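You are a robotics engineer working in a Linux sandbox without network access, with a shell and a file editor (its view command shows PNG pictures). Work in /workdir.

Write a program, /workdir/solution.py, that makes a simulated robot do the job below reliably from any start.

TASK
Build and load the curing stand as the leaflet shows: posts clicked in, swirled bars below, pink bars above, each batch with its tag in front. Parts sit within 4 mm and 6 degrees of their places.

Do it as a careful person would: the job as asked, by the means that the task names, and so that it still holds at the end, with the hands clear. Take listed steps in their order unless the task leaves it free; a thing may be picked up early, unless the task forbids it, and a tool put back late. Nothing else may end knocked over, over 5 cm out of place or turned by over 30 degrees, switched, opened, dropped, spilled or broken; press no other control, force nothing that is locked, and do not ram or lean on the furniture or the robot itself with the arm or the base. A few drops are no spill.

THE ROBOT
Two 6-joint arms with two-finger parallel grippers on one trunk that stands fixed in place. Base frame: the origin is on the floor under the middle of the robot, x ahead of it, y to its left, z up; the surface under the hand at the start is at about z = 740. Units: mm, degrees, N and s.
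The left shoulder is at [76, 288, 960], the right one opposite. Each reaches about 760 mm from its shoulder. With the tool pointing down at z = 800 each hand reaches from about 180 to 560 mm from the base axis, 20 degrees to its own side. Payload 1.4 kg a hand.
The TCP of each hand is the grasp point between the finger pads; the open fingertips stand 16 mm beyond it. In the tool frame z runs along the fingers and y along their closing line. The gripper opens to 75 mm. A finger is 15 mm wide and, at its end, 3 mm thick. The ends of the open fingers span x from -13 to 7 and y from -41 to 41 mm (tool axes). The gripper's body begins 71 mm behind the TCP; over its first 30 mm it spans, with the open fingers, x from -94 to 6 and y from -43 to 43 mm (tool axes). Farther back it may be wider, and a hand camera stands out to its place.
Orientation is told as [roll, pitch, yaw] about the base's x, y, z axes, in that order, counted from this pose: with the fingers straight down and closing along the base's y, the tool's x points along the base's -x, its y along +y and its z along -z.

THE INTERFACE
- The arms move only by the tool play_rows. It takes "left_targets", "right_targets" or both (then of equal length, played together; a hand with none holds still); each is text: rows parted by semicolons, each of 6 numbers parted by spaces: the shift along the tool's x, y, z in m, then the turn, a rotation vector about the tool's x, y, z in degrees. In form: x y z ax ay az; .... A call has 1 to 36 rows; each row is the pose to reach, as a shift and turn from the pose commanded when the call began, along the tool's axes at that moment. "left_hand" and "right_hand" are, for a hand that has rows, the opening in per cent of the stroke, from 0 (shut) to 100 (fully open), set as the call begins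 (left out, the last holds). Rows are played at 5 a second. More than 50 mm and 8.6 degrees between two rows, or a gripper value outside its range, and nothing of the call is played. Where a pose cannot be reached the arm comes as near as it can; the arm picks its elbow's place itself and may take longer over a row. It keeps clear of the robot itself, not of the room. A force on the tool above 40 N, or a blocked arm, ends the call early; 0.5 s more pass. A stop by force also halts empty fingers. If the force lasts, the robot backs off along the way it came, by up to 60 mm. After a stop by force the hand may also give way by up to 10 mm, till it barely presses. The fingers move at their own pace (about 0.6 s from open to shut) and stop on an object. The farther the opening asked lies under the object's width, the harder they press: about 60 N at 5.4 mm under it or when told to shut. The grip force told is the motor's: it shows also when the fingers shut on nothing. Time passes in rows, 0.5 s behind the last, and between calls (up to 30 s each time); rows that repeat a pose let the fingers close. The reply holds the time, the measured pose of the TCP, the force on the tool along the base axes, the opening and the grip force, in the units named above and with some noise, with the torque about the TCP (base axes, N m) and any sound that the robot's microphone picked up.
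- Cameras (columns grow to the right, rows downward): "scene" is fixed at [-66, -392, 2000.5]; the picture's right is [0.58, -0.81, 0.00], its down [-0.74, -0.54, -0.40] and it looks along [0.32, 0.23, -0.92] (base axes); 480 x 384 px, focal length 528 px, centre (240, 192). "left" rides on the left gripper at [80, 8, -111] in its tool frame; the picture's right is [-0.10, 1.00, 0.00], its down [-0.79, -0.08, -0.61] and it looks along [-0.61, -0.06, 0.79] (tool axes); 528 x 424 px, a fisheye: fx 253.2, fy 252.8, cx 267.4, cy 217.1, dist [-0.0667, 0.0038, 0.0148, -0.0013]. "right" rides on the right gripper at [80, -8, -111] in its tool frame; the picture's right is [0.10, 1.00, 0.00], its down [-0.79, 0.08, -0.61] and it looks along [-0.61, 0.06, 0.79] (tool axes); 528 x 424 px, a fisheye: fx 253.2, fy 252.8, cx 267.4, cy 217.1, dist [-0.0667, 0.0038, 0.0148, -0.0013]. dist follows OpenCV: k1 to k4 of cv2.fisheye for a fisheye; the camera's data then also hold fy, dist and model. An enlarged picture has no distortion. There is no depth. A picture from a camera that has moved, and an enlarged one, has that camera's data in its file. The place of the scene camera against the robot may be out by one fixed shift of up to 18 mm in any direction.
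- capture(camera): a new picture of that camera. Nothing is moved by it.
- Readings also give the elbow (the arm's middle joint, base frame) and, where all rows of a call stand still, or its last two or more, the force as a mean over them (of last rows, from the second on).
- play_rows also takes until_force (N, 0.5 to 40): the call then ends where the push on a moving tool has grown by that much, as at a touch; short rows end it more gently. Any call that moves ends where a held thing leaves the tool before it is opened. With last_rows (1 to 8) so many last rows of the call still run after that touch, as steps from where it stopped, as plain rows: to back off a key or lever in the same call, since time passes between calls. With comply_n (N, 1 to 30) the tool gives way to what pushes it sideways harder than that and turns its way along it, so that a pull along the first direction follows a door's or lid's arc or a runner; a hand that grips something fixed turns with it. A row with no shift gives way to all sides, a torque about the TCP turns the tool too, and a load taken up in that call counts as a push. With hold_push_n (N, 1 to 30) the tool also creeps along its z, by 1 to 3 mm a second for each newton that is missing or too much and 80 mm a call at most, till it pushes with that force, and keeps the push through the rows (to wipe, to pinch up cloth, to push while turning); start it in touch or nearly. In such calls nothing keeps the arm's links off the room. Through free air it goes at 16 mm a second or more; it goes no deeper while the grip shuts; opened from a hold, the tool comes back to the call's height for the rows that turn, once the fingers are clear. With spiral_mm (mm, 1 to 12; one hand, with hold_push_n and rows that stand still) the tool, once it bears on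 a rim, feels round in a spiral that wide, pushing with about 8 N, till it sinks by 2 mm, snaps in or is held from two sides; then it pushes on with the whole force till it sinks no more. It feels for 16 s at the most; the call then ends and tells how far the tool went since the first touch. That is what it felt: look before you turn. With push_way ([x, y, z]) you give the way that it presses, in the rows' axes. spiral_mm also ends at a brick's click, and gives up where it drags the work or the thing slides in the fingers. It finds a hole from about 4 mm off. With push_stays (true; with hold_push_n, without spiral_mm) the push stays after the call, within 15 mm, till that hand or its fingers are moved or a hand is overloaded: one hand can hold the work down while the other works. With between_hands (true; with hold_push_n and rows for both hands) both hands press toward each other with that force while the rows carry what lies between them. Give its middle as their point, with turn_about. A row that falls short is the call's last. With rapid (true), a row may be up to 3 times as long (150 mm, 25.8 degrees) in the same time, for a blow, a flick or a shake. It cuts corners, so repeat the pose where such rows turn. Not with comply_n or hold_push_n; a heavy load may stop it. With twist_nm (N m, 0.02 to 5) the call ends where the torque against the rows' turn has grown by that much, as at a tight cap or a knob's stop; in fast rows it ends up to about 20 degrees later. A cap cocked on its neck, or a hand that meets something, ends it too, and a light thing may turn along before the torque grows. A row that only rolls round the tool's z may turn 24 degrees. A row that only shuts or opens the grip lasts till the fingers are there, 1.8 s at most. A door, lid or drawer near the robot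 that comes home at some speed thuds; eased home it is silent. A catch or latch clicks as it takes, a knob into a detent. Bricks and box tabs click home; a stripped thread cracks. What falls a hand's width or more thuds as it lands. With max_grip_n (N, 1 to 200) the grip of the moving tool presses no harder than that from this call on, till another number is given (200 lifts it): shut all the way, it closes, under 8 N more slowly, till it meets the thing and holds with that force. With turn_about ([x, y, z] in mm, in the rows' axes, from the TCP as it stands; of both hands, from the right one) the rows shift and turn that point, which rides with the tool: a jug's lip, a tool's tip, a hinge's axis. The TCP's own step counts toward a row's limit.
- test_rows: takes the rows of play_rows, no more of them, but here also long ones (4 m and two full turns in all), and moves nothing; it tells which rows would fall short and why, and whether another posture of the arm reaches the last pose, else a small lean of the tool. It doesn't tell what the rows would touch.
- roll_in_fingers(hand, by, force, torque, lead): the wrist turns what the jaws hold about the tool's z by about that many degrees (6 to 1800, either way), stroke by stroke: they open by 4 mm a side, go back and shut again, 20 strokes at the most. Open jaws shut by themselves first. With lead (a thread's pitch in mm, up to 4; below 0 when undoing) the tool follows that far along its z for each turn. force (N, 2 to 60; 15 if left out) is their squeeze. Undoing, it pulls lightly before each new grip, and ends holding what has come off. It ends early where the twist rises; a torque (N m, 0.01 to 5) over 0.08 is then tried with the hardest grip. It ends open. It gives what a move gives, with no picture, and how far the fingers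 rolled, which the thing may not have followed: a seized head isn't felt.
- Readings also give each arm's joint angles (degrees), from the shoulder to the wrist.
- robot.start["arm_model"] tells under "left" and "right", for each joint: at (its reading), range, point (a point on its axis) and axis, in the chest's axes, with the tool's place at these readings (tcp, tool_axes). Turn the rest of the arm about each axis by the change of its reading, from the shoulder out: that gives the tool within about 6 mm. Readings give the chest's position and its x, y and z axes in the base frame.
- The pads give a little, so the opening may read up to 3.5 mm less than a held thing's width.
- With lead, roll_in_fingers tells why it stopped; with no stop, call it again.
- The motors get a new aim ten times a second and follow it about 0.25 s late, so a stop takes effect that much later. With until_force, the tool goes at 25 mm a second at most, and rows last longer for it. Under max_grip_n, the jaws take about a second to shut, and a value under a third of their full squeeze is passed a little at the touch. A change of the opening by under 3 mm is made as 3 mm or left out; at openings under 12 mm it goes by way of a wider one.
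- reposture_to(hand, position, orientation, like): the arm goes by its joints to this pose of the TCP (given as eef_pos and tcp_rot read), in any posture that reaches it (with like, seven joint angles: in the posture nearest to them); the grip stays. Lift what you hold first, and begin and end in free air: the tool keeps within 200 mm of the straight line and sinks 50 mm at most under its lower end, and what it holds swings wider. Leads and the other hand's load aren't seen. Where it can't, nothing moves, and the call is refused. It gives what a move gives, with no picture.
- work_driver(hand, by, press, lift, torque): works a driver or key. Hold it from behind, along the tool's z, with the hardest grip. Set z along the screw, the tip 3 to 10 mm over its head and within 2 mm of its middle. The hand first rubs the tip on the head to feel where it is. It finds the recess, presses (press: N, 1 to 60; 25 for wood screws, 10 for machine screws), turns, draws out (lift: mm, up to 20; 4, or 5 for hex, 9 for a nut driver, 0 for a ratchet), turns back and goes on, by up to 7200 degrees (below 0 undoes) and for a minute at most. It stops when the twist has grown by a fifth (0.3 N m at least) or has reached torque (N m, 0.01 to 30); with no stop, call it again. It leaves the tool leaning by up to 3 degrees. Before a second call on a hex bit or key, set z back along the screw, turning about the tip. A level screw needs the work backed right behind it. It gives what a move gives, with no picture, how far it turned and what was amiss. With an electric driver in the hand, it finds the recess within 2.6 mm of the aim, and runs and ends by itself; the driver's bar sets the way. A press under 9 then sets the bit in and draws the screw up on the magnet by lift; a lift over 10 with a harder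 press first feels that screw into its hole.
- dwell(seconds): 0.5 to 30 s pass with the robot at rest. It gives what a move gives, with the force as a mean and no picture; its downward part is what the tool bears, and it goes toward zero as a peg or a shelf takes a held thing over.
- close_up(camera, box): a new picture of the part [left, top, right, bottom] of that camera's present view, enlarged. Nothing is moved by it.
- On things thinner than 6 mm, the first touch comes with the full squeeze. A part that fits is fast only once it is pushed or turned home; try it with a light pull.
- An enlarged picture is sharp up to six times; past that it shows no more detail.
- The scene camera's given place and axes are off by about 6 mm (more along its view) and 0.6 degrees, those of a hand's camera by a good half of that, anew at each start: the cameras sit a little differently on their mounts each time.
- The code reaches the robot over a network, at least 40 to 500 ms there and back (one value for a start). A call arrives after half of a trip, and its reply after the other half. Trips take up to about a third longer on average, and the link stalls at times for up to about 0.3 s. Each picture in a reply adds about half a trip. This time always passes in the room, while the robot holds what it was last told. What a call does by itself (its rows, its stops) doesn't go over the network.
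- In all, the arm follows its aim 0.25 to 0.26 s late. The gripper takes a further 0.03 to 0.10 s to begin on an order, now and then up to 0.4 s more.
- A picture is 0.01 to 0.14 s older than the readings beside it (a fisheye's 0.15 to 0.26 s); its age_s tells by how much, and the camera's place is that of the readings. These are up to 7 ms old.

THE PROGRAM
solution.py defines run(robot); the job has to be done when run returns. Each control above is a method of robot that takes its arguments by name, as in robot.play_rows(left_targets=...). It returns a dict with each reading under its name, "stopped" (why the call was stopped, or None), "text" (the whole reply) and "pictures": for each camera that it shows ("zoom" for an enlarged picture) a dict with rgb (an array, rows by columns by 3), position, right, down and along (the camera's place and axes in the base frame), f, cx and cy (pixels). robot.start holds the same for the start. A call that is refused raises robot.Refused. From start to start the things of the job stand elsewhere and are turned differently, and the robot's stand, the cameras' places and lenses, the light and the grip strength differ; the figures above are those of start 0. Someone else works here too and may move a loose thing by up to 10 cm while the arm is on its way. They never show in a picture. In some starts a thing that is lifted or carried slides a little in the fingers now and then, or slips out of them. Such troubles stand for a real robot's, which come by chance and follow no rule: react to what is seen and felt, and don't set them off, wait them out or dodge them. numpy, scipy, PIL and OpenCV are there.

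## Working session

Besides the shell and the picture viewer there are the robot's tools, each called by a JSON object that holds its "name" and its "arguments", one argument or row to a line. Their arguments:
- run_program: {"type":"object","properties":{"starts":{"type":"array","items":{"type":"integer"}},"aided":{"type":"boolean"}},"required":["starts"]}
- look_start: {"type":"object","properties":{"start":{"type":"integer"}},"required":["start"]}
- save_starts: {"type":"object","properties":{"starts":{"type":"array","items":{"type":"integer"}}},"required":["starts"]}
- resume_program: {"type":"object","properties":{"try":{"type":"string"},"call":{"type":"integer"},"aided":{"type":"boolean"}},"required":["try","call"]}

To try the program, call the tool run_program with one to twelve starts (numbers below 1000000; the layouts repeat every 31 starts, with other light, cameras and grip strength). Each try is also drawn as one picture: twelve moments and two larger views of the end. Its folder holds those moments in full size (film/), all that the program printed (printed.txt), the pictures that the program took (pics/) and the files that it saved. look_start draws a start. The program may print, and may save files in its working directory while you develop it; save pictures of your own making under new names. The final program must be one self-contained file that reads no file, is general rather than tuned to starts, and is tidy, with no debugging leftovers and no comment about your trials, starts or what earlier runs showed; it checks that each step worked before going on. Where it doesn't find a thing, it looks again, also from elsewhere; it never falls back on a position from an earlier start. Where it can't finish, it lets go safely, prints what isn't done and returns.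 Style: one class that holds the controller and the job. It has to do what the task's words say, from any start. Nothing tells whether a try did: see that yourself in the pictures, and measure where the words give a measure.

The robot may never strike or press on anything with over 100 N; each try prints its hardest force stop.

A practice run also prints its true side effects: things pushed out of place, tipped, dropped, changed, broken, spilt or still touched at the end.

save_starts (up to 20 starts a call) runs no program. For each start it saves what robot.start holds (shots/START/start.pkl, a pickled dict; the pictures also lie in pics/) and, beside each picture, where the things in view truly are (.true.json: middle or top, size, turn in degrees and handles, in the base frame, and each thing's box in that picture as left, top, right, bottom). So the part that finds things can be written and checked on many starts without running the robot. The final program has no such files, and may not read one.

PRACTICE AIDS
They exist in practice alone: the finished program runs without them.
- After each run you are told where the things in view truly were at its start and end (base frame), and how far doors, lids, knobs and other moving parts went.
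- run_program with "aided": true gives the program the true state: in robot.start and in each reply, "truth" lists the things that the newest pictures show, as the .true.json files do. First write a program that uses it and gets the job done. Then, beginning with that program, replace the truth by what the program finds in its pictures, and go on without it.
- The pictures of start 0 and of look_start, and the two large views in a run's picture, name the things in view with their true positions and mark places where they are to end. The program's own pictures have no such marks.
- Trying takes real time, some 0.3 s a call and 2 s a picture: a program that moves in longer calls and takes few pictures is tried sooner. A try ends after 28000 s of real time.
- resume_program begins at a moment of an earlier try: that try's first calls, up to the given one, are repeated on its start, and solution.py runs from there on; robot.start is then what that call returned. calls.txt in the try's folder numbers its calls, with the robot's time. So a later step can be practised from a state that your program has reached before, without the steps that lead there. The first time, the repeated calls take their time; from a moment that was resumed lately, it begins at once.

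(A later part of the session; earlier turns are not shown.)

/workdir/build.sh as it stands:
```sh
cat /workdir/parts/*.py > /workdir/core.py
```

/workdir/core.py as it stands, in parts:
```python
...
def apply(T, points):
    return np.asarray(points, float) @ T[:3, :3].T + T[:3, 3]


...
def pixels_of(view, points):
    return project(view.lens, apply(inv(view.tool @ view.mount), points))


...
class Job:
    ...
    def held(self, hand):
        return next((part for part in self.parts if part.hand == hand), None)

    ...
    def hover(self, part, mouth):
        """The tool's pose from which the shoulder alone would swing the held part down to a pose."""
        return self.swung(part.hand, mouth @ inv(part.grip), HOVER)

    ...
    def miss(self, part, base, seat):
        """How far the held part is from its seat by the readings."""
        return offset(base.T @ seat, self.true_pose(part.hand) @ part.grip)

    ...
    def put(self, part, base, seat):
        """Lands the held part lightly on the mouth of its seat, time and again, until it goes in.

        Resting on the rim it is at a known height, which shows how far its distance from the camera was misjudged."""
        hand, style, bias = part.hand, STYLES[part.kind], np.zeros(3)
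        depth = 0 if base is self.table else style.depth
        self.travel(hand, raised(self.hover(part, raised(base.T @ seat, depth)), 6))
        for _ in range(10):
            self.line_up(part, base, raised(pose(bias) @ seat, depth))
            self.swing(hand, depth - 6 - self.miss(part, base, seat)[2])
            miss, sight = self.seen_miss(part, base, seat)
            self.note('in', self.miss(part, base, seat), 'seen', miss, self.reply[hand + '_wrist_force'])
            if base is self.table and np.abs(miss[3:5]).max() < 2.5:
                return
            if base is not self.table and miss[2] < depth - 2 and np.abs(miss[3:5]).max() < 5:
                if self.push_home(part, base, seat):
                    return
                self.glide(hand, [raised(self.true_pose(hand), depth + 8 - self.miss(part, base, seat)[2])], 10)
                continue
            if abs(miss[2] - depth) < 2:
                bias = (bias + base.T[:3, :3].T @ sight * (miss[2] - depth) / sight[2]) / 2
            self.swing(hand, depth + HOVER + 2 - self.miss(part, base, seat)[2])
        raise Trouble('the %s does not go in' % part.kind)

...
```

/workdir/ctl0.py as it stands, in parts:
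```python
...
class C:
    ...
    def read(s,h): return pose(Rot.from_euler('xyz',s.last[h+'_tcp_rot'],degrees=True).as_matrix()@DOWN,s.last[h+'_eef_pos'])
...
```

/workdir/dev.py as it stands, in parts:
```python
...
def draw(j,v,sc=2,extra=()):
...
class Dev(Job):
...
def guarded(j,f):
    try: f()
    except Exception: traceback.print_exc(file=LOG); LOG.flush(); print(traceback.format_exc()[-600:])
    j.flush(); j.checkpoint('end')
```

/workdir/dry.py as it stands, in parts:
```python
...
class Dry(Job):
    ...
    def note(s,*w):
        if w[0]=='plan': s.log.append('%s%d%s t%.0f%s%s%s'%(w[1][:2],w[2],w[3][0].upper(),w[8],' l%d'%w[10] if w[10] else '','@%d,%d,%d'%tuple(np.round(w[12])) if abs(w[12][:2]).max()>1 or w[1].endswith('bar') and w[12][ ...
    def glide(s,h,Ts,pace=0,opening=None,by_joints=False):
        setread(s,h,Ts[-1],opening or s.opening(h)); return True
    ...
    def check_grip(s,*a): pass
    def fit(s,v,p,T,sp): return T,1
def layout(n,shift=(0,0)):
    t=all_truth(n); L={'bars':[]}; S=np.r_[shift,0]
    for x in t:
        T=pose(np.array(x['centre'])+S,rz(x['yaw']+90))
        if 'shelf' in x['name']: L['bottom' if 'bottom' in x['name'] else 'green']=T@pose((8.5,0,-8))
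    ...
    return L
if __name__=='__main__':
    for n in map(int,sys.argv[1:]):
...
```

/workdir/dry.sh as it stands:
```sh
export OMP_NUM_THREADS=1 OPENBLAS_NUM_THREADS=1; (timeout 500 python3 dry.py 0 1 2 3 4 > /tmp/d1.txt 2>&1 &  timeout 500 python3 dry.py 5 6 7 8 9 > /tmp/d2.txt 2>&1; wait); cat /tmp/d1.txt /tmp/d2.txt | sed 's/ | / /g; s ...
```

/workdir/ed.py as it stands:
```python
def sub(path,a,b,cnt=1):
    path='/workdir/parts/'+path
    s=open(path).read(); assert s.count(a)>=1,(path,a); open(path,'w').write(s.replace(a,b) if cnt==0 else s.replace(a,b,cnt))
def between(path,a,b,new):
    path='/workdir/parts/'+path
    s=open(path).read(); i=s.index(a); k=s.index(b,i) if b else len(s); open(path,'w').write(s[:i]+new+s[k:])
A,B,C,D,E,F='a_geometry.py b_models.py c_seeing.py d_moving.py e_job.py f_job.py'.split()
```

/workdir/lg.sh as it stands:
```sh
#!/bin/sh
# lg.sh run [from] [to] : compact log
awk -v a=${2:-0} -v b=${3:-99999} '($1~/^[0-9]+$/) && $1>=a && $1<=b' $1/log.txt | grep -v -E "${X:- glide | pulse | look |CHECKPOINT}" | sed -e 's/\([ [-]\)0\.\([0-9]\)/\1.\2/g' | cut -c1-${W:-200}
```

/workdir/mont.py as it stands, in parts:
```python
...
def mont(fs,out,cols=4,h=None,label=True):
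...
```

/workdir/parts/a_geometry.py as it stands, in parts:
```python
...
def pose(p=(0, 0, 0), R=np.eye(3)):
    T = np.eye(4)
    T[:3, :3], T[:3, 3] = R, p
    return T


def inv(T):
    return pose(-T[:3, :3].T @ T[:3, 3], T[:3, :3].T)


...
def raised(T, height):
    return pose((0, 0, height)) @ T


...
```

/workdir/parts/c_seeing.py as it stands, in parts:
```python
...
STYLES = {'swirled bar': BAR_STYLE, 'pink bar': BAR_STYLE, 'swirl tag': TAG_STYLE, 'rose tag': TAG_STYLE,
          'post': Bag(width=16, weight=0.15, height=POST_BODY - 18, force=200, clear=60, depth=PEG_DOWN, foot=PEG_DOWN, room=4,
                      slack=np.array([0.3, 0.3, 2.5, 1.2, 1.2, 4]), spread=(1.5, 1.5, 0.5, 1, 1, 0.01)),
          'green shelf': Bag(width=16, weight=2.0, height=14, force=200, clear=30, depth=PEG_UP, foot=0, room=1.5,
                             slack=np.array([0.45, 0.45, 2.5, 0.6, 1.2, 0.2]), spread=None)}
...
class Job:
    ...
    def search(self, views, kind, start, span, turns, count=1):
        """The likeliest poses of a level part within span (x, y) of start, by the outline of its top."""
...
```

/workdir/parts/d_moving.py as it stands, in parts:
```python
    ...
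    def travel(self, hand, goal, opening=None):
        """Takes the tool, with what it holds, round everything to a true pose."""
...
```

```bash
cd /workdir && python3 - <<'EOF'
from ed import *
sub(F,"hand, style, bias = part.hand, STYLES[part.kind], np.zeros(3)","hand, style, biases = part.hand, STYLES[part.kind], []")
sub(F,"raised(pose(bias) @ seat, depth))","raised(pose(np.sum(biases, 0) / max(len(biases), 1)) @ seat, depth))")
sub(F,"bias = (bias + base.T[:3, :3].T @ sight * (miss[2] - depth) / sight[2]) / 2","biases.append(base.T[:3, :3].T @ sight * (miss[2] - depth) / sight[2])")
s=open('dry.py').read()
s=s.replace("    def fit(s,v,p,T,sp): return T,1\n","""    def fit(s,v,p,T,sp): return T,1
    def put(s,part,base,seat):
        s.travel(part.hand,raised(s.hover(part,raised(base.T@seat,0 if base is s.table else STYLES[part.kind].depth)),6)); s.glide(part.hand,[base.T@seat@inv(part.grip)])
    def recover(s,t): raise t
""")
s=s.replace("'!!' if w[-1]<2 else '!' if w[-1]<3 else ''","'!!' if w[-1]<2 else '!' if w[-1]<3 else '~' if w[-1]<8 else ''")
open('dry.py','w').write(s)
EOF
sh build.sh; nproc; sh dry.sh
```

```text
2
0 OK 5s sw13Rt10l14 sw14Rt10 sw15Rt20 sw16Lt28 sw17Lt20 sw18Lt10 sw19Lt20l-6 ro20Rt20l6 po6Lt29 po3Rt15 po5Rt22 po4Rt15 gr1Rt0 pi7Rt28l-7 pi8Rt10 pi9Rt10 pi10Rt10 pi11Rt10 pi12Rt10 ro20Rt20
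1 OK 6s sw13Lt35 sw14Lt20 sw15Lt20 sw16Lt10 sw17Lt10 sw18Lt20 sw19Lt20l-6 ro20Rt25l6 po6Lt29 po3Rt36 po5Lt29 po4Rt36 gr1Lt15 pi7Lt20 pi8Lt35l14 pi9Rt35 pi10Rt28 pi11Rt20 pi12Rt10l7 ro20Rt20
2 OK 8s sw13Rt28l14 sw14Lt28 sw15Lt20 sw16Lt10 sw17Lt10 sw18Lt20 sw19Lt20l-6 ro20Rt20l6 po6Lt22 po3Rt15 po5Lt29 po4Rt22 gr1Rt0@0,-48,14~ pi7Lt35l-14! pi8Rt28 pi9Rt20 pi10Rt10 pi11Rt10 pi12Rt10 ro20Rt20
3 OK 10s sw13Rt28 sw14Lt35~ sw15Lt28 sw16Lt20 sw17Lt10 sw18Lt28 sw19Lt25l-6 ro20Rt20l6! po6Lt36 po3Rt29 po4Rt36 po5Rt36~ gr1Rt15~ pi7Lt35l14~ pi8Rt35 pi9Rt28 pi10Rt20 pi11Rt20 pi12Rt20 ro20Rt15l6
4 OK 8s sw13Lt10l14@0,0,22~ sw14Lt10 sw15Lt10 sw16Lt10 sw17Lt10 sw18Lt10 sw19Lt20l-6 ro20Rt20l6 po6Lt15 po3Rt29 po5Lt22 po4Lt22 gr1Lt0 pi7Lt10l-7 pi8Lt28 pi9Lt20 pi10Rt28 pi11Rt20 pi12Rt10 ro20Rt20
5 OK 8s sw13Rt20l21! sw14Rt20 sw15Lt28 sw16Lt20 sw17Lt10 sw18Lt10 sw19Lt20l-6 ro20Rt20l6 po6Lt29 po3Rt15 po5Rt22 po4Rt15 gr1Rt0 pi7Rt28l-7! pi8Rt20 pi9Rt10 pi10Rt10 pi11Rt10 pi12Rt0l7 ro20Rt20
6 OK 41s sw13Lt20l7 sw14Lt10 sw15Lt10 sw16Lt10 sw17Lt10 sw18Lt20 sw19Lt20l-6 ro20Rt20l6 po6Lt22 po3Rt29 po5Lt29 po4Lt29 gr1Lt0! pi7Rt35l14@-20,0,22! pi7Lt10 pi8Lt20 pi9Lt28 pi10Rt28~ pi11Rt28 pi12Rt20 ro20Rt25
7 OK 6s sw13Rt28l7 sw14Rt10 sw15Lt28 sw16Lt20 sw17Lt10 sw18Lt10 sw19Lt40 ro20Rt20l6 po6Lt29 po3Rt15 po5Rt29 po4Rt22 gr1Rt0 pi7Rt28l-7 pi8Rt20l7 pi9Rt10 pi10Rt10 pi11Rt10 pi12Rt10 ro20Rt20
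8 OK 6s sw13Lt20l-14 sw14Lt10 sw15Lt10 sw16Lt10 sw17Lt10 sw18Lt10 sw19Lt20l-6 ro20Rt20l6 po6Lt22 po3Rt29 po5Lt22 po4Lt22 gr1Lt0 pi7Lt28l-7 pi8Lt20 pi9Lt20l14 pi10Rt28 pi11Rt20 pi12Rt10 ro20Rt20
9 OK 7s sw13Rt10 sw14Rt20 sw15Rt20 sw16Rt35l-7 sw17Lt28 sw18Lt28l7 sw19Lt40 ro20Rt20l6 po5Rt29 po3Rt22 po6Rt36 po4Rt29 gr1Rt10 pi7Rt28 pi8Rt20 pi9Rt10 pi10Rt10 pi11Rt10 pi12Rt20l-14 ro20Rt20
```

```bash
cd /workdir && cat > whole.py <<'EOF'
import sys; sys.path.insert(0,'/workdir')
from dev import *
def run(robot):
    j=Dev(robot); guarded(j,j.work)
EOF
cp whole.py solution.py; python3 - <<'EOF'
s=open('/workdir/dev.py').read()
s=s.replace("print(traceback.format_exc()[-600:])","print(traceback.format_exc().split('\\n')[-2][-150:])")
open('/workdir/dev.py','w').write(s)
EOF
df -h /workdir | tail -1; du -sh runs
```

```text
/dev/vda        252G  2.5G   79G   4% /
1019M	runs
```

{"name": "run_program", "arguments": {
  "starts": [3,4,5,6,7,8]
}}

```text
start 3: the program ran to its end; ended at 855 s after 581 calls; force stops 0; side effects: cr post3 is still touched; picture: runs/030_start3/film.png
truly, at the start (base frame, mm): bottom slatted shelf middle [472.0, -29.0, 748.0], turned -88.0 degrees; green-ended shelf middle [302.0, -31.0, 748.0], turned -93.0 degrees; swirled soap bar middle [266.0, 224.0, 770.0], turned -100.0 degrees; swirled soap bar middle [328.0, 269.0, 770.0], turned -96.0 degrees; swirled soap bar middle [382.0, 224.0, 770.0], turned -97.0 degrees; swirled soap bar middle [439.0, 209.0, 770.0], turned -95.0 degrees; swirled soap bar middle [510.0, 244.0, 770.0], turned -95.0 degrees; swirled soap bar middle [581.0, 239.0, 770.0], turned -73.0 degrees; batch tag middle [601.0, 110.0, 764.0], turned -90.0 degrees; rose clay soap bar middle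 [263.0, -299.0, 770.0], turned -95.0 degrees; rose clay soap bar middle [329.0, -301.0, 770.0], turned -87.0 degrees; rose clay soap bar middle [384.0, -318.0, 770.0], turned -91.0 degrees; rose clay soap bar middle [430.0, -266.0, 770.0], turned -89.0 degrees; rose clay soap bar middle [481.0, -302.0, 770.0], turned -94.0 degrees; rose clay soap bar middle [553.0, -279.0, 770.0], turned -106.0 degrees; batch tag middle [603.0, -160.0, 764.0], turned -90.0 degrees
truly, at the end (base frame, mm): bottom slatted shelf middle [472.0, -29.0, 748.0], turned -88.0 degrees; green-ended shelf middle [302.0, -31.0, 748.0], turned -93.0 degrees; swirled soap bar middle [484.0, -148.0, 778.0], turned -177.0 degrees; swirled soap bar middle [484.0, -102.0, 778.0], turned 2.0 degrees; swirled soap bar middle [482.0, -52.0, 778.0], turned 3.0 degrees; swirled soap bar middle [481.0, -4.0, 778.0], turned -178.0 degrees; swirled soap bar middle [479.0, 43.0, 778.0], turned -178.0 degrees; swirled soap bar middle [476.0, 92.0, 778.0], turned 2.0 degrees; batch tag middle [416.0, -31.0, 763.0], turned -88.0 degrees; rose clay soap bar middle [263.0, -299.0, 770.0], turned -95.0 degrees; rose clay soap bar middle [329.0, -301.0, 770.0], turned -87.0 degrees; rose clay soap bar middle [384.0, -318.0, 770.0], turned -91.0 degrees; rose clay soap bar middle [430.0, -266.0, 770.0], turned -89.0 degrees; rose clay soap bar middle [481.0, -302.0, 770.0], turned -94.0 degrees; rose clay soap bar middle [553.0, -279.0, 770.0], turned -106.0 degrees; batch tag middle [546.0, -397.0, 758.0], turned 3.0 degrees
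core.Trouble: the post does not go in

start 4: the program ran to its end; ended at 771 s after 533 calls; force stops 0; side effects: cr post1 is still touched; picture: runs/030_start4/film.png
truly, at the start (base frame, mm): bottom slatted shelf middle [417.0, 76.0, 748.0], turned -94.0 degrees; green-ended shelf middle [245.0, 84.0, 748.0], turned -89.0 degrees; swirled soap bar middle [201.0, 346.0, 770.0], turned -86.0 degrees; swirled soap bar middle [253.0, 367.0, 770.0], turned -88.0 degrees; swirled soap bar middle [340.0, 316.0, 770.0], turned -94.0 degrees; swirled soap bar middle [392.0, 358.0, 770.0], turned -83.0 degrees; swirled soap bar middle [459.0, 361.0, 770.0], turned -98.0 degrees; swirled soap bar middle [519.0, 352.0, 770.0], turned -85.0 degrees; batch tag middle [544.0, 212.0, 764.0], turned -93.0 degrees; rose clay soap bar middle [213.0, -150.0, 770.0], turned -86.0 degrees; rose clay soap bar middle [273.0, -226.0, 770.0], turned -84.0 degrees; rose clay soap bar middle [325.0, -175.0, 770.0], turned -90.0 degrees; rose clay soap bar middle [389.0, -185.0, 770.0], turned -70.0 degrees; rose clay soap bar middle [455.0, -212.0, 770.0], turned -101.0 degrees; rose clay soap bar middle [545.0, -199.0, 770.0], turned -103.0 degrees; batch tag middle [532.0, -57.0, 764.0], turned -93.0 degrees
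truly, at the end (base frame, mm): bottom slatted shelf middle [416.0, 76.0, 748.0], turned -94.0 degrees; green-ended shelf middle [245.0, 84.0, 748.0], turned -89.0 degrees; swirled soap bar middle [414.0, -44.0, 778.0], turned 175.0 degrees; swirled soap bar middle [419.0, 4.0, 778.0], turned -5.0 degrees; swirled soap bar middle [424.0, 51.0, 778.0], turned -5.0 degrees; swirled soap bar middle [428.0, 98.0, 778.0], turned -6.0 degrees; swirled soap bar middle [432.0, 147.0, 778.0], turned 176.0 degrees; swirled soap bar middle [434.0, 194.0, 778.0], turned -5.0 degrees; batch tag middle [360.0, 81.0, 763.0], turned -95.0 degrees; rose clay soap bar middle [213.0, -150.0, 770.0], turned -86.0 degrees; rose clay soap bar middle [273.0, -226.0, 770.0], turned -84.0 degrees; rose clay soap bar middle [325.0, -175.0, 770.0], turned -90.0 degrees; rose clay soap bar middle [389.0, -185.0, 770.0], turned -70.0 degrees; rose clay soap bar middle [455.0, -212.0, 770.0], turned -101.0 degrees; rose clay soap bar middle [545.0, -199.0, 770.0], turned -103.0 degrees; batch tag middle [379.0, -272.0, 741.0], turned -5.0 degrees
core.Trouble: the post does not go in

start 5: the program ran to its end; ended at 1107 s after 483 calls; force stops 0; side effects: cr post2 is still touched; picture: runs/030_start5/film.png
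truly, at the start (base frame, mm): bottom slatted shelf middle [415.0, -75.0, 748.0], turned -88.0 degrees; green-ended shelf middle [241.0, -55.0, 748.0], turned -90.0 degrees; swirled soap bar middle [206.0, 214.0, 770.0], turned -107.0 degrees; swirled soap bar middle [270.0, 175.0, 770.0], turned -88.0 degrees; swirled soap bar middle [327.0, 211.0, 770.0], turned -77.0 degrees; swirled soap bar middle [390.0, 211.0, 770.0], turned -93.0 degrees; swirled soap bar middle [458.0, 203.0, 770.0], turned -84.0 degrees; swirled soap bar middle [540.0, 148.0, 770.0], turned -85.0 degrees; batch tag middle [531.0, 52.0, 764.0], turned -89.0 degrees; rose clay soap bar middle [206.0, -312.0, 770.0], turned -98.0 degrees; rose clay soap bar middle [257.0, -355.0, 770.0], turned -91.0 degrees; rose clay soap bar middle [323.0, -336.0, 770.0], turned -80.0 degrees; rose clay soap bar middle [404.0, -325.0, 770.0], turned -94.0 degrees; rose clay soap bar middle [461.0, -348.0, 770.0], turned -85.0 degrees; rose clay soap bar middle [594.0, -321.0, 770.0], turned -102.0 degrees; batch tag middle [534.0, -218.0, 764.0], turned -89.0 degrees
truly, at the end (base frame, mm): bottom slatted shelf middle [416.0, -82.0, 748.0], turned -85.0 degrees; green-ended shelf middle [241.0, -55.0, 748.0], turned -90.0 degrees; swirled soap bar middle [433.0, -201.0, 778.0], turned 5.0 degrees; swirled soap bar middle [430.0, -154.0, 778.0], turned -175.0 degrees; swirled soap bar middle [427.0, -106.0, 778.0], turned 5.0 degrees; swirled soap bar middle [424.0, -57.0, 778.0], turned 5.0 degrees; swirled soap bar middle [419.0, -9.0, 778.0], turned 4.0 degrees; swirled soap bar middle [416.0, 40.0, 778.0], turned 4.0 degrees; batch tag middle [360.0, -88.0, 763.0], turned -86.0 degrees; rose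 clay soap bar middle [206.0, -312.0, 770.0], turned -98.0 degrees; rose clay soap bar middle [257.0, -355.0, 770.0], turned -91.0 degrees; rose clay soap bar middle [323.0, -336.0, 770.0], turned -80.0 degrees; rose clay soap bar middle [404.0, -325.0, 770.0], turned -94.0 degrees; rose clay soap bar middle [461.0, -348.0, 770.0], turned -85.0 degrees; rose clay soap bar middle [594.0, -321.0, 770.0], turned -102.0 degrees; batch tag middle [364.0, -435.0, 758.0], turned -178.0 degrees
core.Trouble: the post slipped out

start 6: the program ran to its end; ended at 700 s after 419 calls; force stops 0; side effects: cr post3 is still touched; picture: runs/030_start6/film.png
truly, at the start (base frame, mm): bottom slatted shelf middle [444.0, 89.0, 748.0], turned -86.0 degrees; green-ended shelf middle [252.0, 69.0, 748.0], turned -95.0 degrees; swirled soap bar middle [214.0, 338.0, 770.0], turned -87.0 degrees; swirled soap bar middle [275.0, 323.0, 770.0], turned -74.0 degrees; swirled soap bar middle [334.0, 329.0, 770.0], turned -85.0 degrees; swirled soap bar middle [392.0, 320.0, 770.0], turned -89.0 degrees; swirled soap bar middle [456.0, 353.0, 770.0], turned -102.0 degrees; swirled soap bar middle [566.0, 311.0, 770.0], turned -98.0 degrees; batch tag middle [562.0, 180.0, 764.0], turned -89.0 degrees; rose clay soap bar middle [193.0, -220.0, 770.0], turned -76.0 degrees; rose clay soap bar middle [258.0, -175.0, 770.0], turned -93.0 degrees; rose clay soap bar middle [336.0, -174.0, 770.0], turned -85.0 degrees; rose clay soap bar middle [393.0, -205.0, 770.0], turned -91.0 degrees; rose clay soap bar middle [453.0, -186.0, 770.0], turned -107.0 degrees; rose clay soap bar middle [526.0, -187.0, 770.0], turned -87.0 degrees; batch tag middle [568.0,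 -90.0, 764.0], turned -89.0 degrees
truly, at the end (base frame, mm): bottom slatted shelf middle [443.0, 89.0, 748.0], turned -87.0 degrees; green-ended shelf middle [252.0, 69.0, 748.0], turned -95.0 degrees; swirled soap bar middle [456.0, -29.0, 778.0], turned -177.0 degrees; swirled soap bar middle [455.0, 17.0, 778.0], turned 3.0 degrees; swirled soap bar middle [453.0, 66.0, 778.0], turned 3.0 degrees; swirled soap bar middle [450.0, 114.0, 778.0], turned 3.0 degrees; swirled soap bar middle [447.0, 162.0, 778.0], turned -176.0 degrees; swirled soap bar middle [444.0, 209.0, 778.0], turned -176.0 degrees; batch tag middle [386.0, 86.0, 763.0], turned -87.0 degrees; rose clay soap bar middle [193.0, -220.0, 770.0], turned -76.0 degrees; rose clay soap bar middle [258.0, -175.0, 770.0], turned -93.0 degrees; rose clay soap bar middle [336.0, -174.0, 770.0], turned -85.0 degrees; rose clay soap bar middle [393.0, -205.0, 770.0], turned -91.0 degrees; rose clay soap bar middle [453.0, -186.0, 770.0], turned -107.0 degrees; rose clay soap bar middle [526.0, -187.0, 770.0], turned -87.0 degrees; batch tag middle [524.0, -276.0, 758.0], turned 4.0 degrees
core.Trouble: the post does not go in

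start 7: the program ran to its end; ended at 428 s after 280 calls; force stops 0; side effects: cr swirl tag is still touched; picture: runs/030_start7/film.png
truly, at the start (base frame, mm): bottom slatted shelf middle [413.0, -81.0, 748.0], turned -94.0 degrees; green-ended shelf middle [240.0, -80.0, 748.0], turned -88.0 degrees; swirled soap bar middle [211.0, 163.0, 770.0], turned -90.0 degrees; swirled soap bar middle [262.0, 151.0, 770.0], turned -94.0 degrees; swirled soap bar middle [343.0, 186.0, 770.0], turned -91.0 degrees; swirled soap bar middle [391.0, 204.0, 770.0], turned -94.0 degrees; swirled soap bar middle [446.0, 172.0, 770.0], turned -79.0 degrees; swirled soap bar middle [526.0, 193.0, 770.0], turned -77.0 degrees; batch tag middle [547.0, 79.0, 764.0], turned -94.0 degrees; rose clay soap bar middle [209.0, -362.0, 770.0], turned -104.0 degrees; rose clay soap bar middle [267.0, -352.0, 770.0], turned -95.0 degrees; rose clay soap bar middle [314.0, -323.0, 770.0], turned -90.0 degrees; rose clay soap bar middle [370.0, -334.0, 770.0], turned -88.0 degrees; rose clay soap bar middle [447.0, -346.0, 770.0], turned -92.0 degrees; rose clay soap bar middle [519.0, -315.0, 770.0], turned -112.0 degrees; batch tag middle [529.0, -190.0, 764.0], turned -94.0 degrees
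truly, at the end (base frame, mm): bottom slatted shelf middle [413.0, -82.0, 748.0], turned -94.0 degrees; green-ended shelf middle [240.0, -80.0, 748.0], turned -88.0 degrees; swirled soap bar middle [412.0, -203.0, 778.0], turned 176.0 degrees; swirled soap bar middle [416.0, -155.0, 778.0], turned 176.0 degrees; swirled soap bar middle [420.0, -108.0, 778.0], turned -4.0 degrees; swirled soap bar middle [423.0, -59.0, 778.0], turned -5.0 degrees; swirled soap bar middle [426.0, -12.0, 778.0], turned -4.0 degrees; swirled soap bar middle [427.0, 36.0, 778.0], turned -4.0 degrees; batch tag middle [357.0, -80.0, 780.0], turned -93.0 degrees; rose clay soap bar middle [209.0, -362.0, 770.0], turned -104.0 degrees; rose clay soap bar middle [267.0, -352.0, 770.0], turned -95.0 degrees; rose clay soap bar middle [314.0, -323.0, 770.0], turned -90.0 degrees; rose clay soap bar middle [370.0, -334.0, 770.0], turned -88.0 degrees; rose clay soap bar middle [447.0, -346.0, 770.0], turned -92.0 degrees; rose clay soap bar middle [519.0, -315.0, 770.0], turned -112.0 degrees; batch tag middle [529.0, -191.0, 764.0], turned -93.0 degrees
core.Trouble: the swirl tag does not go in

start 8: the program ran to its end; ended at 548 s after 270 calls; force stops 0; side effects: none; picture: runs/030_start8/film.png
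truly, at the start (base frame, mm): bottom slatted shelf middle [422.0, 80.0, 748.0], turned -91.0 degrees; green-ended shelf middle [240.0, 82.0, 748.0], turned -91.0 degrees; swirled soap bar middle [210.0, 319.0, 770.0], turned -78.0 degrees; swirled soap bar middle [266.0, 348.0, 770.0], turned -87.0 degrees; swirled soap bar middle [322.0, 323.0, 770.0], turned -83.0 degrees; swirled soap bar middle [401.0, 369.0, 770.0], turned -88.0 degrees; swirled soap bar middle [450.0, 326.0, 770.0], turned -86.0 degrees; swirled soap bar middle [525.0, 343.0, 770.0], turned -100.0 degrees; batch tag middle [558.0, 203.0, 764.0], turned -96.0 degrees; rose clay soap bar middle [207.0, -153.0, 770.0], turned -101.0 degrees; rose clay soap bar middle [263.0, -180.0, 770.0], turned -90.0 degrees; rose clay soap bar middle [327.0, -212.0, 770.0], turned -100.0 degrees; rose clay soap bar middle [396.0, -187.0, 770.0], turned -91.0 degrees; rose clay soap bar middle [457.0, -193.0, 770.0], turned -86.0 degrees; rose clay soap bar middle [529.0, -164.0, 770.0], turned -56.0 degrees; batch tag middle [530.0, -65.0, 764.0], turned -96.0 degrees
truly, at the end (base frame, mm): bottom slatted shelf middle [422.0, 80.0, 748.0], turned -91.0 degrees; green-ended shelf middle [240.0, 82.0, 748.0], turned -91.0 degrees; swirled soap bar middle [428.0, -38.0, 778.0], turned 179.0 degrees; swirled soap bar middle [429.0, 8.0, 778.0], turned -1.0 degrees; swirled soap bar middle [429.0, 56.0, 778.0], turned -1.0 degrees; swirled soap bar middle [432.0, 102.0, 778.0], turned -1.0 degrees; swirled soap bar middle [429.0, 152.0, 778.0], turned -1.0 degrees; swirled soap bar middle [431.0, 200.0, 778.0], turned 179.0 degrees; batch tag middle [365.0, 82.0, 763.0], turned -91.0 degrees; rose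 clay soap bar middle [207.0, -153.0, 770.0], turned -101.0 degrees; rose clay soap bar middle [263.0, -180.0, 770.0], turned -90.0 degrees; rose clay soap bar middle [327.0, -212.0, 770.0], turned -100.0 degrees; rose clay soap bar middle [396.0, -187.0, 770.0], turned -91.0 degrees; rose clay soap bar middle [457.0, -193.0, 770.0], turned -86.0 degrees; rose clay soap bar middle [529.0, -164.0, 770.0], turned -56.0 degrees; batch tag middle [422.0, -304.0, 741.0], turned -1.0 degrees
core.Trouble: the rose tag is not seen in its place
```

```bash
cd /workdir; cat > st.py <<'EOF'
"""one line per transfer; -k regex filters on the part"""
import sys,re,os
K=os.environ.get('K','.')
for run in sys.argv[1:]:
    print(run); cur=None
    def out():
        if cur and (re.search(K,cur['what']) or cur['x']): print(' %s %s t%d L%d p%d | in %s | dn %s%s | res %s %s'%(cur['n'],cur['what'],cur['t1']-cur['t0'],cur['looks'],cur['p'],' '.join(cur['in']),' '.join(cur['down']),cur['press'],cur['res'],' '.join(cur['x'])))
    for l in open(run+'/log.txt'):
        w=l.split()
        if len(w)<3 or not w[0].isdigit(): continue
        v=[[float(x) for x in m.split()] for m in re.findall(r'\[([-\d. ]+)\]',l)]
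        if w[2]=='plan':
            out(); i=w.index('turn'); cur=dict(n=w[0],what='%s%s%s t%.0f'%(w[3][:4]+(w[4][0] if not w[4].isdigit() else ''),w[i-2],w[i-1][0].upper(),float(w[i+4])),t0=int(w[1]),t1=0,looks=0,p=0,res='',x=[],down=[],press=''); cur['in']=[]
        if not cur:
            if w[2]=='TROUBLE': print(' ',l.strip())
            continue
        cur['t1']=int(w[1])
        if w[2]=='look': cur['looks']+=1
        if w[2]=='pulse': cur['p']+=1
        if w[2]=='in': cur['in'].append('%.1f,%.1f,%.0f'%tuple(v[1][:3]))
        if w[2]=='down': cur['down'].append('%.0f'%v[0][2])
        if w[2]=='press' and w[-1]=='True': cur['press']+=' snap%s'%w[3]
        if w[2]=='result': cur['res']='%.0f,%.0f,%.0f %s'%(*v[0][:3],w[-1])
        if w[2] in('STOP','SHORT','TROUBLE') and 'snap' not in l: cur['x'].append(' '.join(w[2:11]) if w[2]!='SHORT' else w[2])
    out()
EOF
K='post|rose|swirt' python3 st.py runs/030_start*
```

```text
runs/030_start3
 283 swirt19L t25 t42 L5 p13 | in -1.1,0.6,9 | dn -0 | res 1,0,1 1.00 
 312 roset20R t20 t56 L5 p14 | in 0.4,-0.3,2 | dn  | res 1,-1,1 0.80 
 342 post6L t36 t169 L29 p64 | in 0.2,0.1,10 1.3,-0.6,12 0.1,0.4,10 0.5,0.2,11 0.4,-0.1,10 0.5,0.1,9 0.3,-0.5,12 0.4,-0.3,11 0.6,0.2,9 | dn -0 snap18 | res 1,0,-0 0.91 
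 475 post3R t29 t133 L25 p44 | in 0.2,0.1,11 -0.8,-0.2,11 -0.1,-0.1,11 -0.6,-0.7,11 -0.7,-0.4,12 -0.6,-0.4,12 -0.3,-0.3,11 -0.6,-0.1,11 -0.4,-0.0,12 -0.4,-0.0,11 | dn  | res  TROUBLE the post does not go in
runs/030_start4
 189 swirt19L t20 t48 L7 p15 | in 0.8,-1.0,13 -0.7,0.6,8 | dn 1 | res -0,1,1 1.00 
 225 roset20R t20 t109 L12 p56 | in 0.1,-2.4,4 2.7,2.6,0 | dn  | res -2,2,-2 0.75 
 310 post6L t15 t88 L6 p39 | in -0.8,0.1,7 | dn 1 snap23 | res 0,-0,1 0.90 
 372 post3R t29 t52 L5 p11 | in 1.6,0.7,8 | dn 0 snap18 | res 1,0,-0 0.93 
 404 post5L t22 t147 L27 p66 | in 1.5,-0.6,14 1.5,-0.7,14 2.2,-0.6,14 2.4,-0.6,14 2.5,-0.6,14 1.7,-0.2,14 2.5,-0.3,14 2.5,-0.3,15 2.4,0.1,15 2.2,-0.6,14 | dn  | res  TROUBLE the post does not go in
runs/030_start5
 23 swirb11R t20 t47 L4 p0 | in  | dn  | res  TROUBLE the swirled bar is not where it was
 34 swirb9R t20 t53 L4 p0 | in  | dn  | res  TROUBLE the swirled bar is not where it was
 230 swirt19L t20 t46 L5 p7 | in -1.2,0.6,8 | dn 2 1 | res -0,-0,1 1.00 
 254 roset20R t20 t53 L4 p6 | in 0.3,-0.6,0 | dn  | res 1,-0,2 0.82 
 275 post6L t29 t107 L5 p33 | in 0.5,-0.0,8 | dn 0 snap18 | res 1,-0,-0 0.87 
 329 post3R t15 t63 L5 p7 | in 0.5,-0.2,6 | dn -0 snap23 | res 1,0,1 0.95 
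 358 post5R t22 t124 L9 p45 | in -0.1,0.3,11 0.1,0.0,5 | dn -2 snap18 | res 1,1,0 0.92 
 429 post4R t15 t75 L6 p20 | in 0.1,0.1,6 | dn 0 snap23 | res -2,-6,-1 0.87 TROUBLE the post sits badly
 470 post4R t15 t25 L1 p8 | in  | dn  | res  STOP stopped in row 6 (right hand): the held TROUBLE the post slipped out
runs/030_start6
 175 swirt19L t20 t59 L7 p18 | in 0.5,-0.5,13 -1.1,0.5,10 | dn 1 | res -0,1,1 0.97 
 214 roset20R t20 t53 L4 p11 | in -0.2,-0.8,0 | dn  | res -1,-0,2 1.00 
 241 post6L t22 t66 L6 p14 | in -0.2,-0.2,5 | dn -1 snap18 | res 1,-0,0 0.98 
 278 post3R t29 t184 L28 p76 | in 0.5,-0.0,10 2.0,1.5,13 0.1,0.2,12 -0.2,0.0,12 -0.8,-0.5,13 -0.9,-0.4,13 0.2,-0.1,14 0.6,-0.0,15 0.5,0.5,15 -0.2,0.2,15 | dn  | res  TROUBLE the post does not go in
runs/030_start7
 167 swirt19L t40 t5 L1 p0 | in  | dn  | res  
 169 swirt19L t15 t122 L27 p49 | in 0.7,-2.1,17 0.4,-1.2,15 0.4,-1.3,15 0.1,-0.7,14 0.1,-0.8,14 -1.1,0.2,12 -0.1,0.1,14 -0.7,1.0,11 -0.6,0.9,11 -0.8,0.8,11 | dn  | res  TROUBLE the swirl tag does not go in
runs/030_start8
 173 swirt19L t20 t104 L10 p38 | in 1.3,-0.6,14 -1.5,0.6,13 -0.7,0.8,8 | dn 1 | res -1,1,1 1.00 
 238 roset20R t20 t66 L8 p8 | in -4.8,1.6,0 | dn  | res 0,-6,-10 0.43 TROUBLE the rose tag is not seen in its
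```

```bash
cd /workdir && X=' pulse | glide |CHECK| trim ' W=170 sh lg.sh runs/030_start3 475 530; echo; X=' pulse | glide |CHECK| trim | look | miss ' W=170 sh lg.sh runs/030_start6 278 420 | tail -32
```

```text
475 722 look left [501.9 131.4 888.7] jump [.08 .64 .08 .01 -.17 .00] b0.99 r0.94
475 722 result post [.70 .05 -.05 .25 .22 .00] .91
475 722 plan post 3 right turn 19.88 11.62 tilt 29.00 lean 0 at [.00 .00 68.0] open 32 spare 8
479 737 look right [582.1 -99.3 889.3] jump [-1.41 -.44 2.88 .21 .07 .01] r1.00
479 737 follow post 3 [.49 .28 -.06 -.03 .41 .00] .89
485 746 at grasp [-.07 .17 .10 .19 -.05 .29]
486 748 closed 14.60 56.80
489 755 look right [518.4 -184.6 848.9] jump [.66 1.89 -.06 .12 .02 .29] b0.99 r0.90
489 755 grip post [.39 -.04 .83 .08 -.31 -.04] .88
489 755 miss [-.02 -.29 -5.2 -.09 .34 -.69]
499 766 look right [517.9 -186.0 844.3] jump [.43 -1.01 -.37 .02 -.07 -.07] b0.98 r0.88
499 766 grip post [-.08 -.04 .03 .01 -.51 -.00] .87
499 766 miss [-1.24 1.29 -.47 .09 .36 .72]
508 777 look right [517.0 -185.2 844.0] jump [-.06 .02 -.03 -.01 .01 -.02] b0.96 r0.90
508 777 grip post [.06 -.02 .10 .03 .24 -.02] .89
508 777 miss [-.23 -.14 -.09 -.29 -.08 .92]
510 780 grip post [-.04 .01 -.05 .02 .16 -.01] .88
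510 780 in [.15 -.55 10.2 .12 .30 -.98] seen [.21 .11 11.4 .20 .02 -.93] [-2.70 -1.10 3.7]
512 782 look right [517.1 -185.1 845.0] jump [-.07 -.02 -.38 .03 .02 .01] b0.95 r0.89
512 782 grip post [-.05 -.01 .06 -.00 .05 .00] .87
512 782 miss [-.68 -.21 -.79 -.20 -.18 .95]
516 786 look right [516.4 -185.3 844.6] jump [-.00 .10 .27 .06 -.03 .01] b0.95 r0.92
516 786 grip post [.13 -.02 -.20 .00 -.04 -.00] .88
516 786 miss [.28 -.01 -.33 -.20 -.31 .93]
518 788 grip post [.02 .01 .18 .04 .35 -.02] .87
518 788 in [-.90 -.07 9.7 .02 .82 -.93] seen [-.75 -.20 11.4 .03 .52 -.94] [-5.5 -1.90 3.3]
520 790 look right [516.4 -185.3 844.7] jump [-.15 -.16 -.36 -.04 .02 .01] b0.95 r0.85
520 790 grip post [.06 -.03 -.33 -.02 -.07 .01] .89
520 790 miss [.59 .07 -.55 -.09 -.58 .91]
524 795 look right [517.0 -185.3 844.6] jump [.09 .07 .24 .03 -.02 -.01] b0.94 r0.92
524 795 grip post [-.04 .02 .11 -.00 -.19 .00] .88
524 795 miss [-.34 -.03 -.43 -.17 -.28 .92]
526 797 grip post [-.04 .01 .11 .01 .15 -.00] .88
526 797 in [-.24 -.52 9.9 .08 .61 -.92] seen [-.06 -.15 11.3 .11 .30 -.94] [-5.8 -.50 3.7]
528 799 look right [517.9 -185.2 848.1] jump [-.12 .16 -.13 -.00 .04 .00] b0.98 r0.88
528 799 grip post [.01 .02 .26 -.01 .06 .01] .87
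528 799 miss [-.58 -.01 -3.8 -.22 -.13 .91]

344 610 grip post [.03 -.01 -.10 .02 .22 -.01] .81
346 613 grip post [.01 .01 -.16 -.01 .21 .00] .79
346 613 in [-.95 -.12 10.7 -.44 .91 .19] seen [-.23 .03 12.5 -.37 .76 .14] [-6.6 -2.20 3.0]
348 616 grip post [.11 -.00 -.03 .01 .13 -.01] .78
349 616 grip post [.05 -.01 -.06 .01 .13 -.00] .79
351 619 grip post [-.01 .03 -.35 -.02 .21 .01] .82
351 619 in [-1.29 -.85 10.9 -.72 1.37 .14] seen [-.78 -.48 12.6 -.65 1.27 .14] [-4.3 -2.90 3.2]
353 621 grip post [-.06 -.02 -.19 .01 -.03 -.01] .76
357 625 grip post [.02 -.02 .05 .01 .08 -.00] .78
361 630 grip post [-.01 -.02 -.14 .01 -.01 -.01] .78
363 632 grip post [.05 -.00 -.02 .01 .10 -.01] .76
365 634 grip post [.14 .00 -.23 -.01 .04 .01] .80
365 634 in [-1.18 -.93 11.9 -.43 .76 .18] seen [-.91 -.41 13.2 -.34 .72 .20] [-4.0 -2.30 3.4]
367 636 grip post [.06 -.01 -.17 .00 .02 -.00] .80
382 656 grip post [.00 .00 -.05 -.01 .04 .00] .78
384 658 grip post [.07 -.00 -.06 .01 .19 -.01] .79
384 658 in [-.34 -.52 13.2 -.12 .46 .04] seen [.21 -.09 14.5 -.07 .39 .03] [-6.7 -4.0 3.0]
386 660 grip post [.09 -.02 -.02 .01 .14 -.01] .78
391 666 grip post [-.08 .00 -.19 .00 .05 -.00] .77
395 671 grip post [-.01 -.01 -.08 .01 -.08 -.01] .78
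397 673 grip post [.07 -.00 -.04 -.00 .08 .00] .77
399 675 grip post [.09 -.00 .08 .01 .23 -.01] .79
399 675 in [.16 -.07 13.4 -.29 .69 .18] seen [.59 -.01 14.7 -.26 .64 .16] [-4.0 -2.30 4.7]
401 678 grip post [.03 -.01 -.08 .01 .11 -.01] .78
403 679 grip post [-.04 .02 .01 -.00 .11 .00] .78
405 682 grip post [.07 .00 -.01 .01 .24 -.01] .78
405 682 in [.17 .35 13.1 -.38 1.17 .27] seen [.45 .54 14.7 -.36 1.07 .24] [-6.8 -3.5 4.8]
407 684 grip post [.05 -.01 .05 .01 -.07 -.00] .78
416 695 grip post [-.15 -.04 -.12 .02 -.27 -.02] .78
418 698 grip post [.14 .00 -.00 -.01 .11 .01] .79
418 698 in [-.74 -.15 13.3 .12 .34 .12] seen [-.20 .20 14.7 .13 .26 .17] [-6.6 -3.7 4.1]
419 700 TROUBLE the post does not go in
```

```bash
cd /workdir && cat > crop.py <<'EOF'
"""crop.py run n,n,.. [half] : crops of raw + overlay round the held part's foot"""
import sys,pickle,numpy as np,cv2,mont
from core import *
import dev
def load(run,n):
    rec,snap=pickle.load(open('%s/v%04d.pkl'%(run,n),'rb')); j=Job.__new__(Job); vars(j).update(snap); v=Bag(**rec); v.image=v.image.astype(np.float32); return j,v
if __name__=='__main__':
    ims=[]; h=int(sys.argv[1]); args=sys.argv[2:]
    for a in args:
        run,ns=a.split(':')
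        for n in ns.split(','):
            j,v=load('runs/'+run,int(n)); p=j.held(v.hand); sc=max(1,round(200/h))
            c=pixels_of(v,apply(v.tool@p.grip,(0,0,-STYLES[p.kind].foot))) if p else np.array([264,190]); x,y=np.maximum((c*sc).astype(int),h*sc)
            im=dev.draw(j,v,sc)[y-h*sc:y+h*sc,x-h*sc:x+h*sc].copy(); cv2.putText(im,a[:3]+run[-2:]+':'+n,(4,16),0,0.5,(0,255,255),1); ims.append(im)
    mont.mont(ims,'v/m.jpg',min(4,len(ims)),400)
EOF
python3 crop.py 40 030_start3:508,510,518,526 030_start6:346,365,384,418; X=' pulse | glide |CHECK| trim | look | miss ' W=170 sh lg.sh runs/030_start4 404 440 | cut -c1-150
```

```text
404 624 result post [1.09 .33 -.40 -.43 .37 -.00] .93
404 624 plan post 5 left turn -19.67 -6.82 tilt 22.00 lean 0 at [.00 .00 68.0] open 32 spare 8
407 636 follow post 5 [-.31 -1.21 -.04 .30 .34 -.00] .83
414 645 at grasp [.15 .63 -.16 -.63 .22 .51]
415 647 closed 14.70 55.20
418 656 grip post [3.3 -.05 .17 -.22 .48 .09] .77
424 662 grip post [.22 -.05 -.71 .03 .45 -.01] .81
430 668 grip post [.26 -.02 -.17 -.05 1.07 .02] .81
434 672 grip post [.11 .02 -.41 -.02 .52 .01] .72
```

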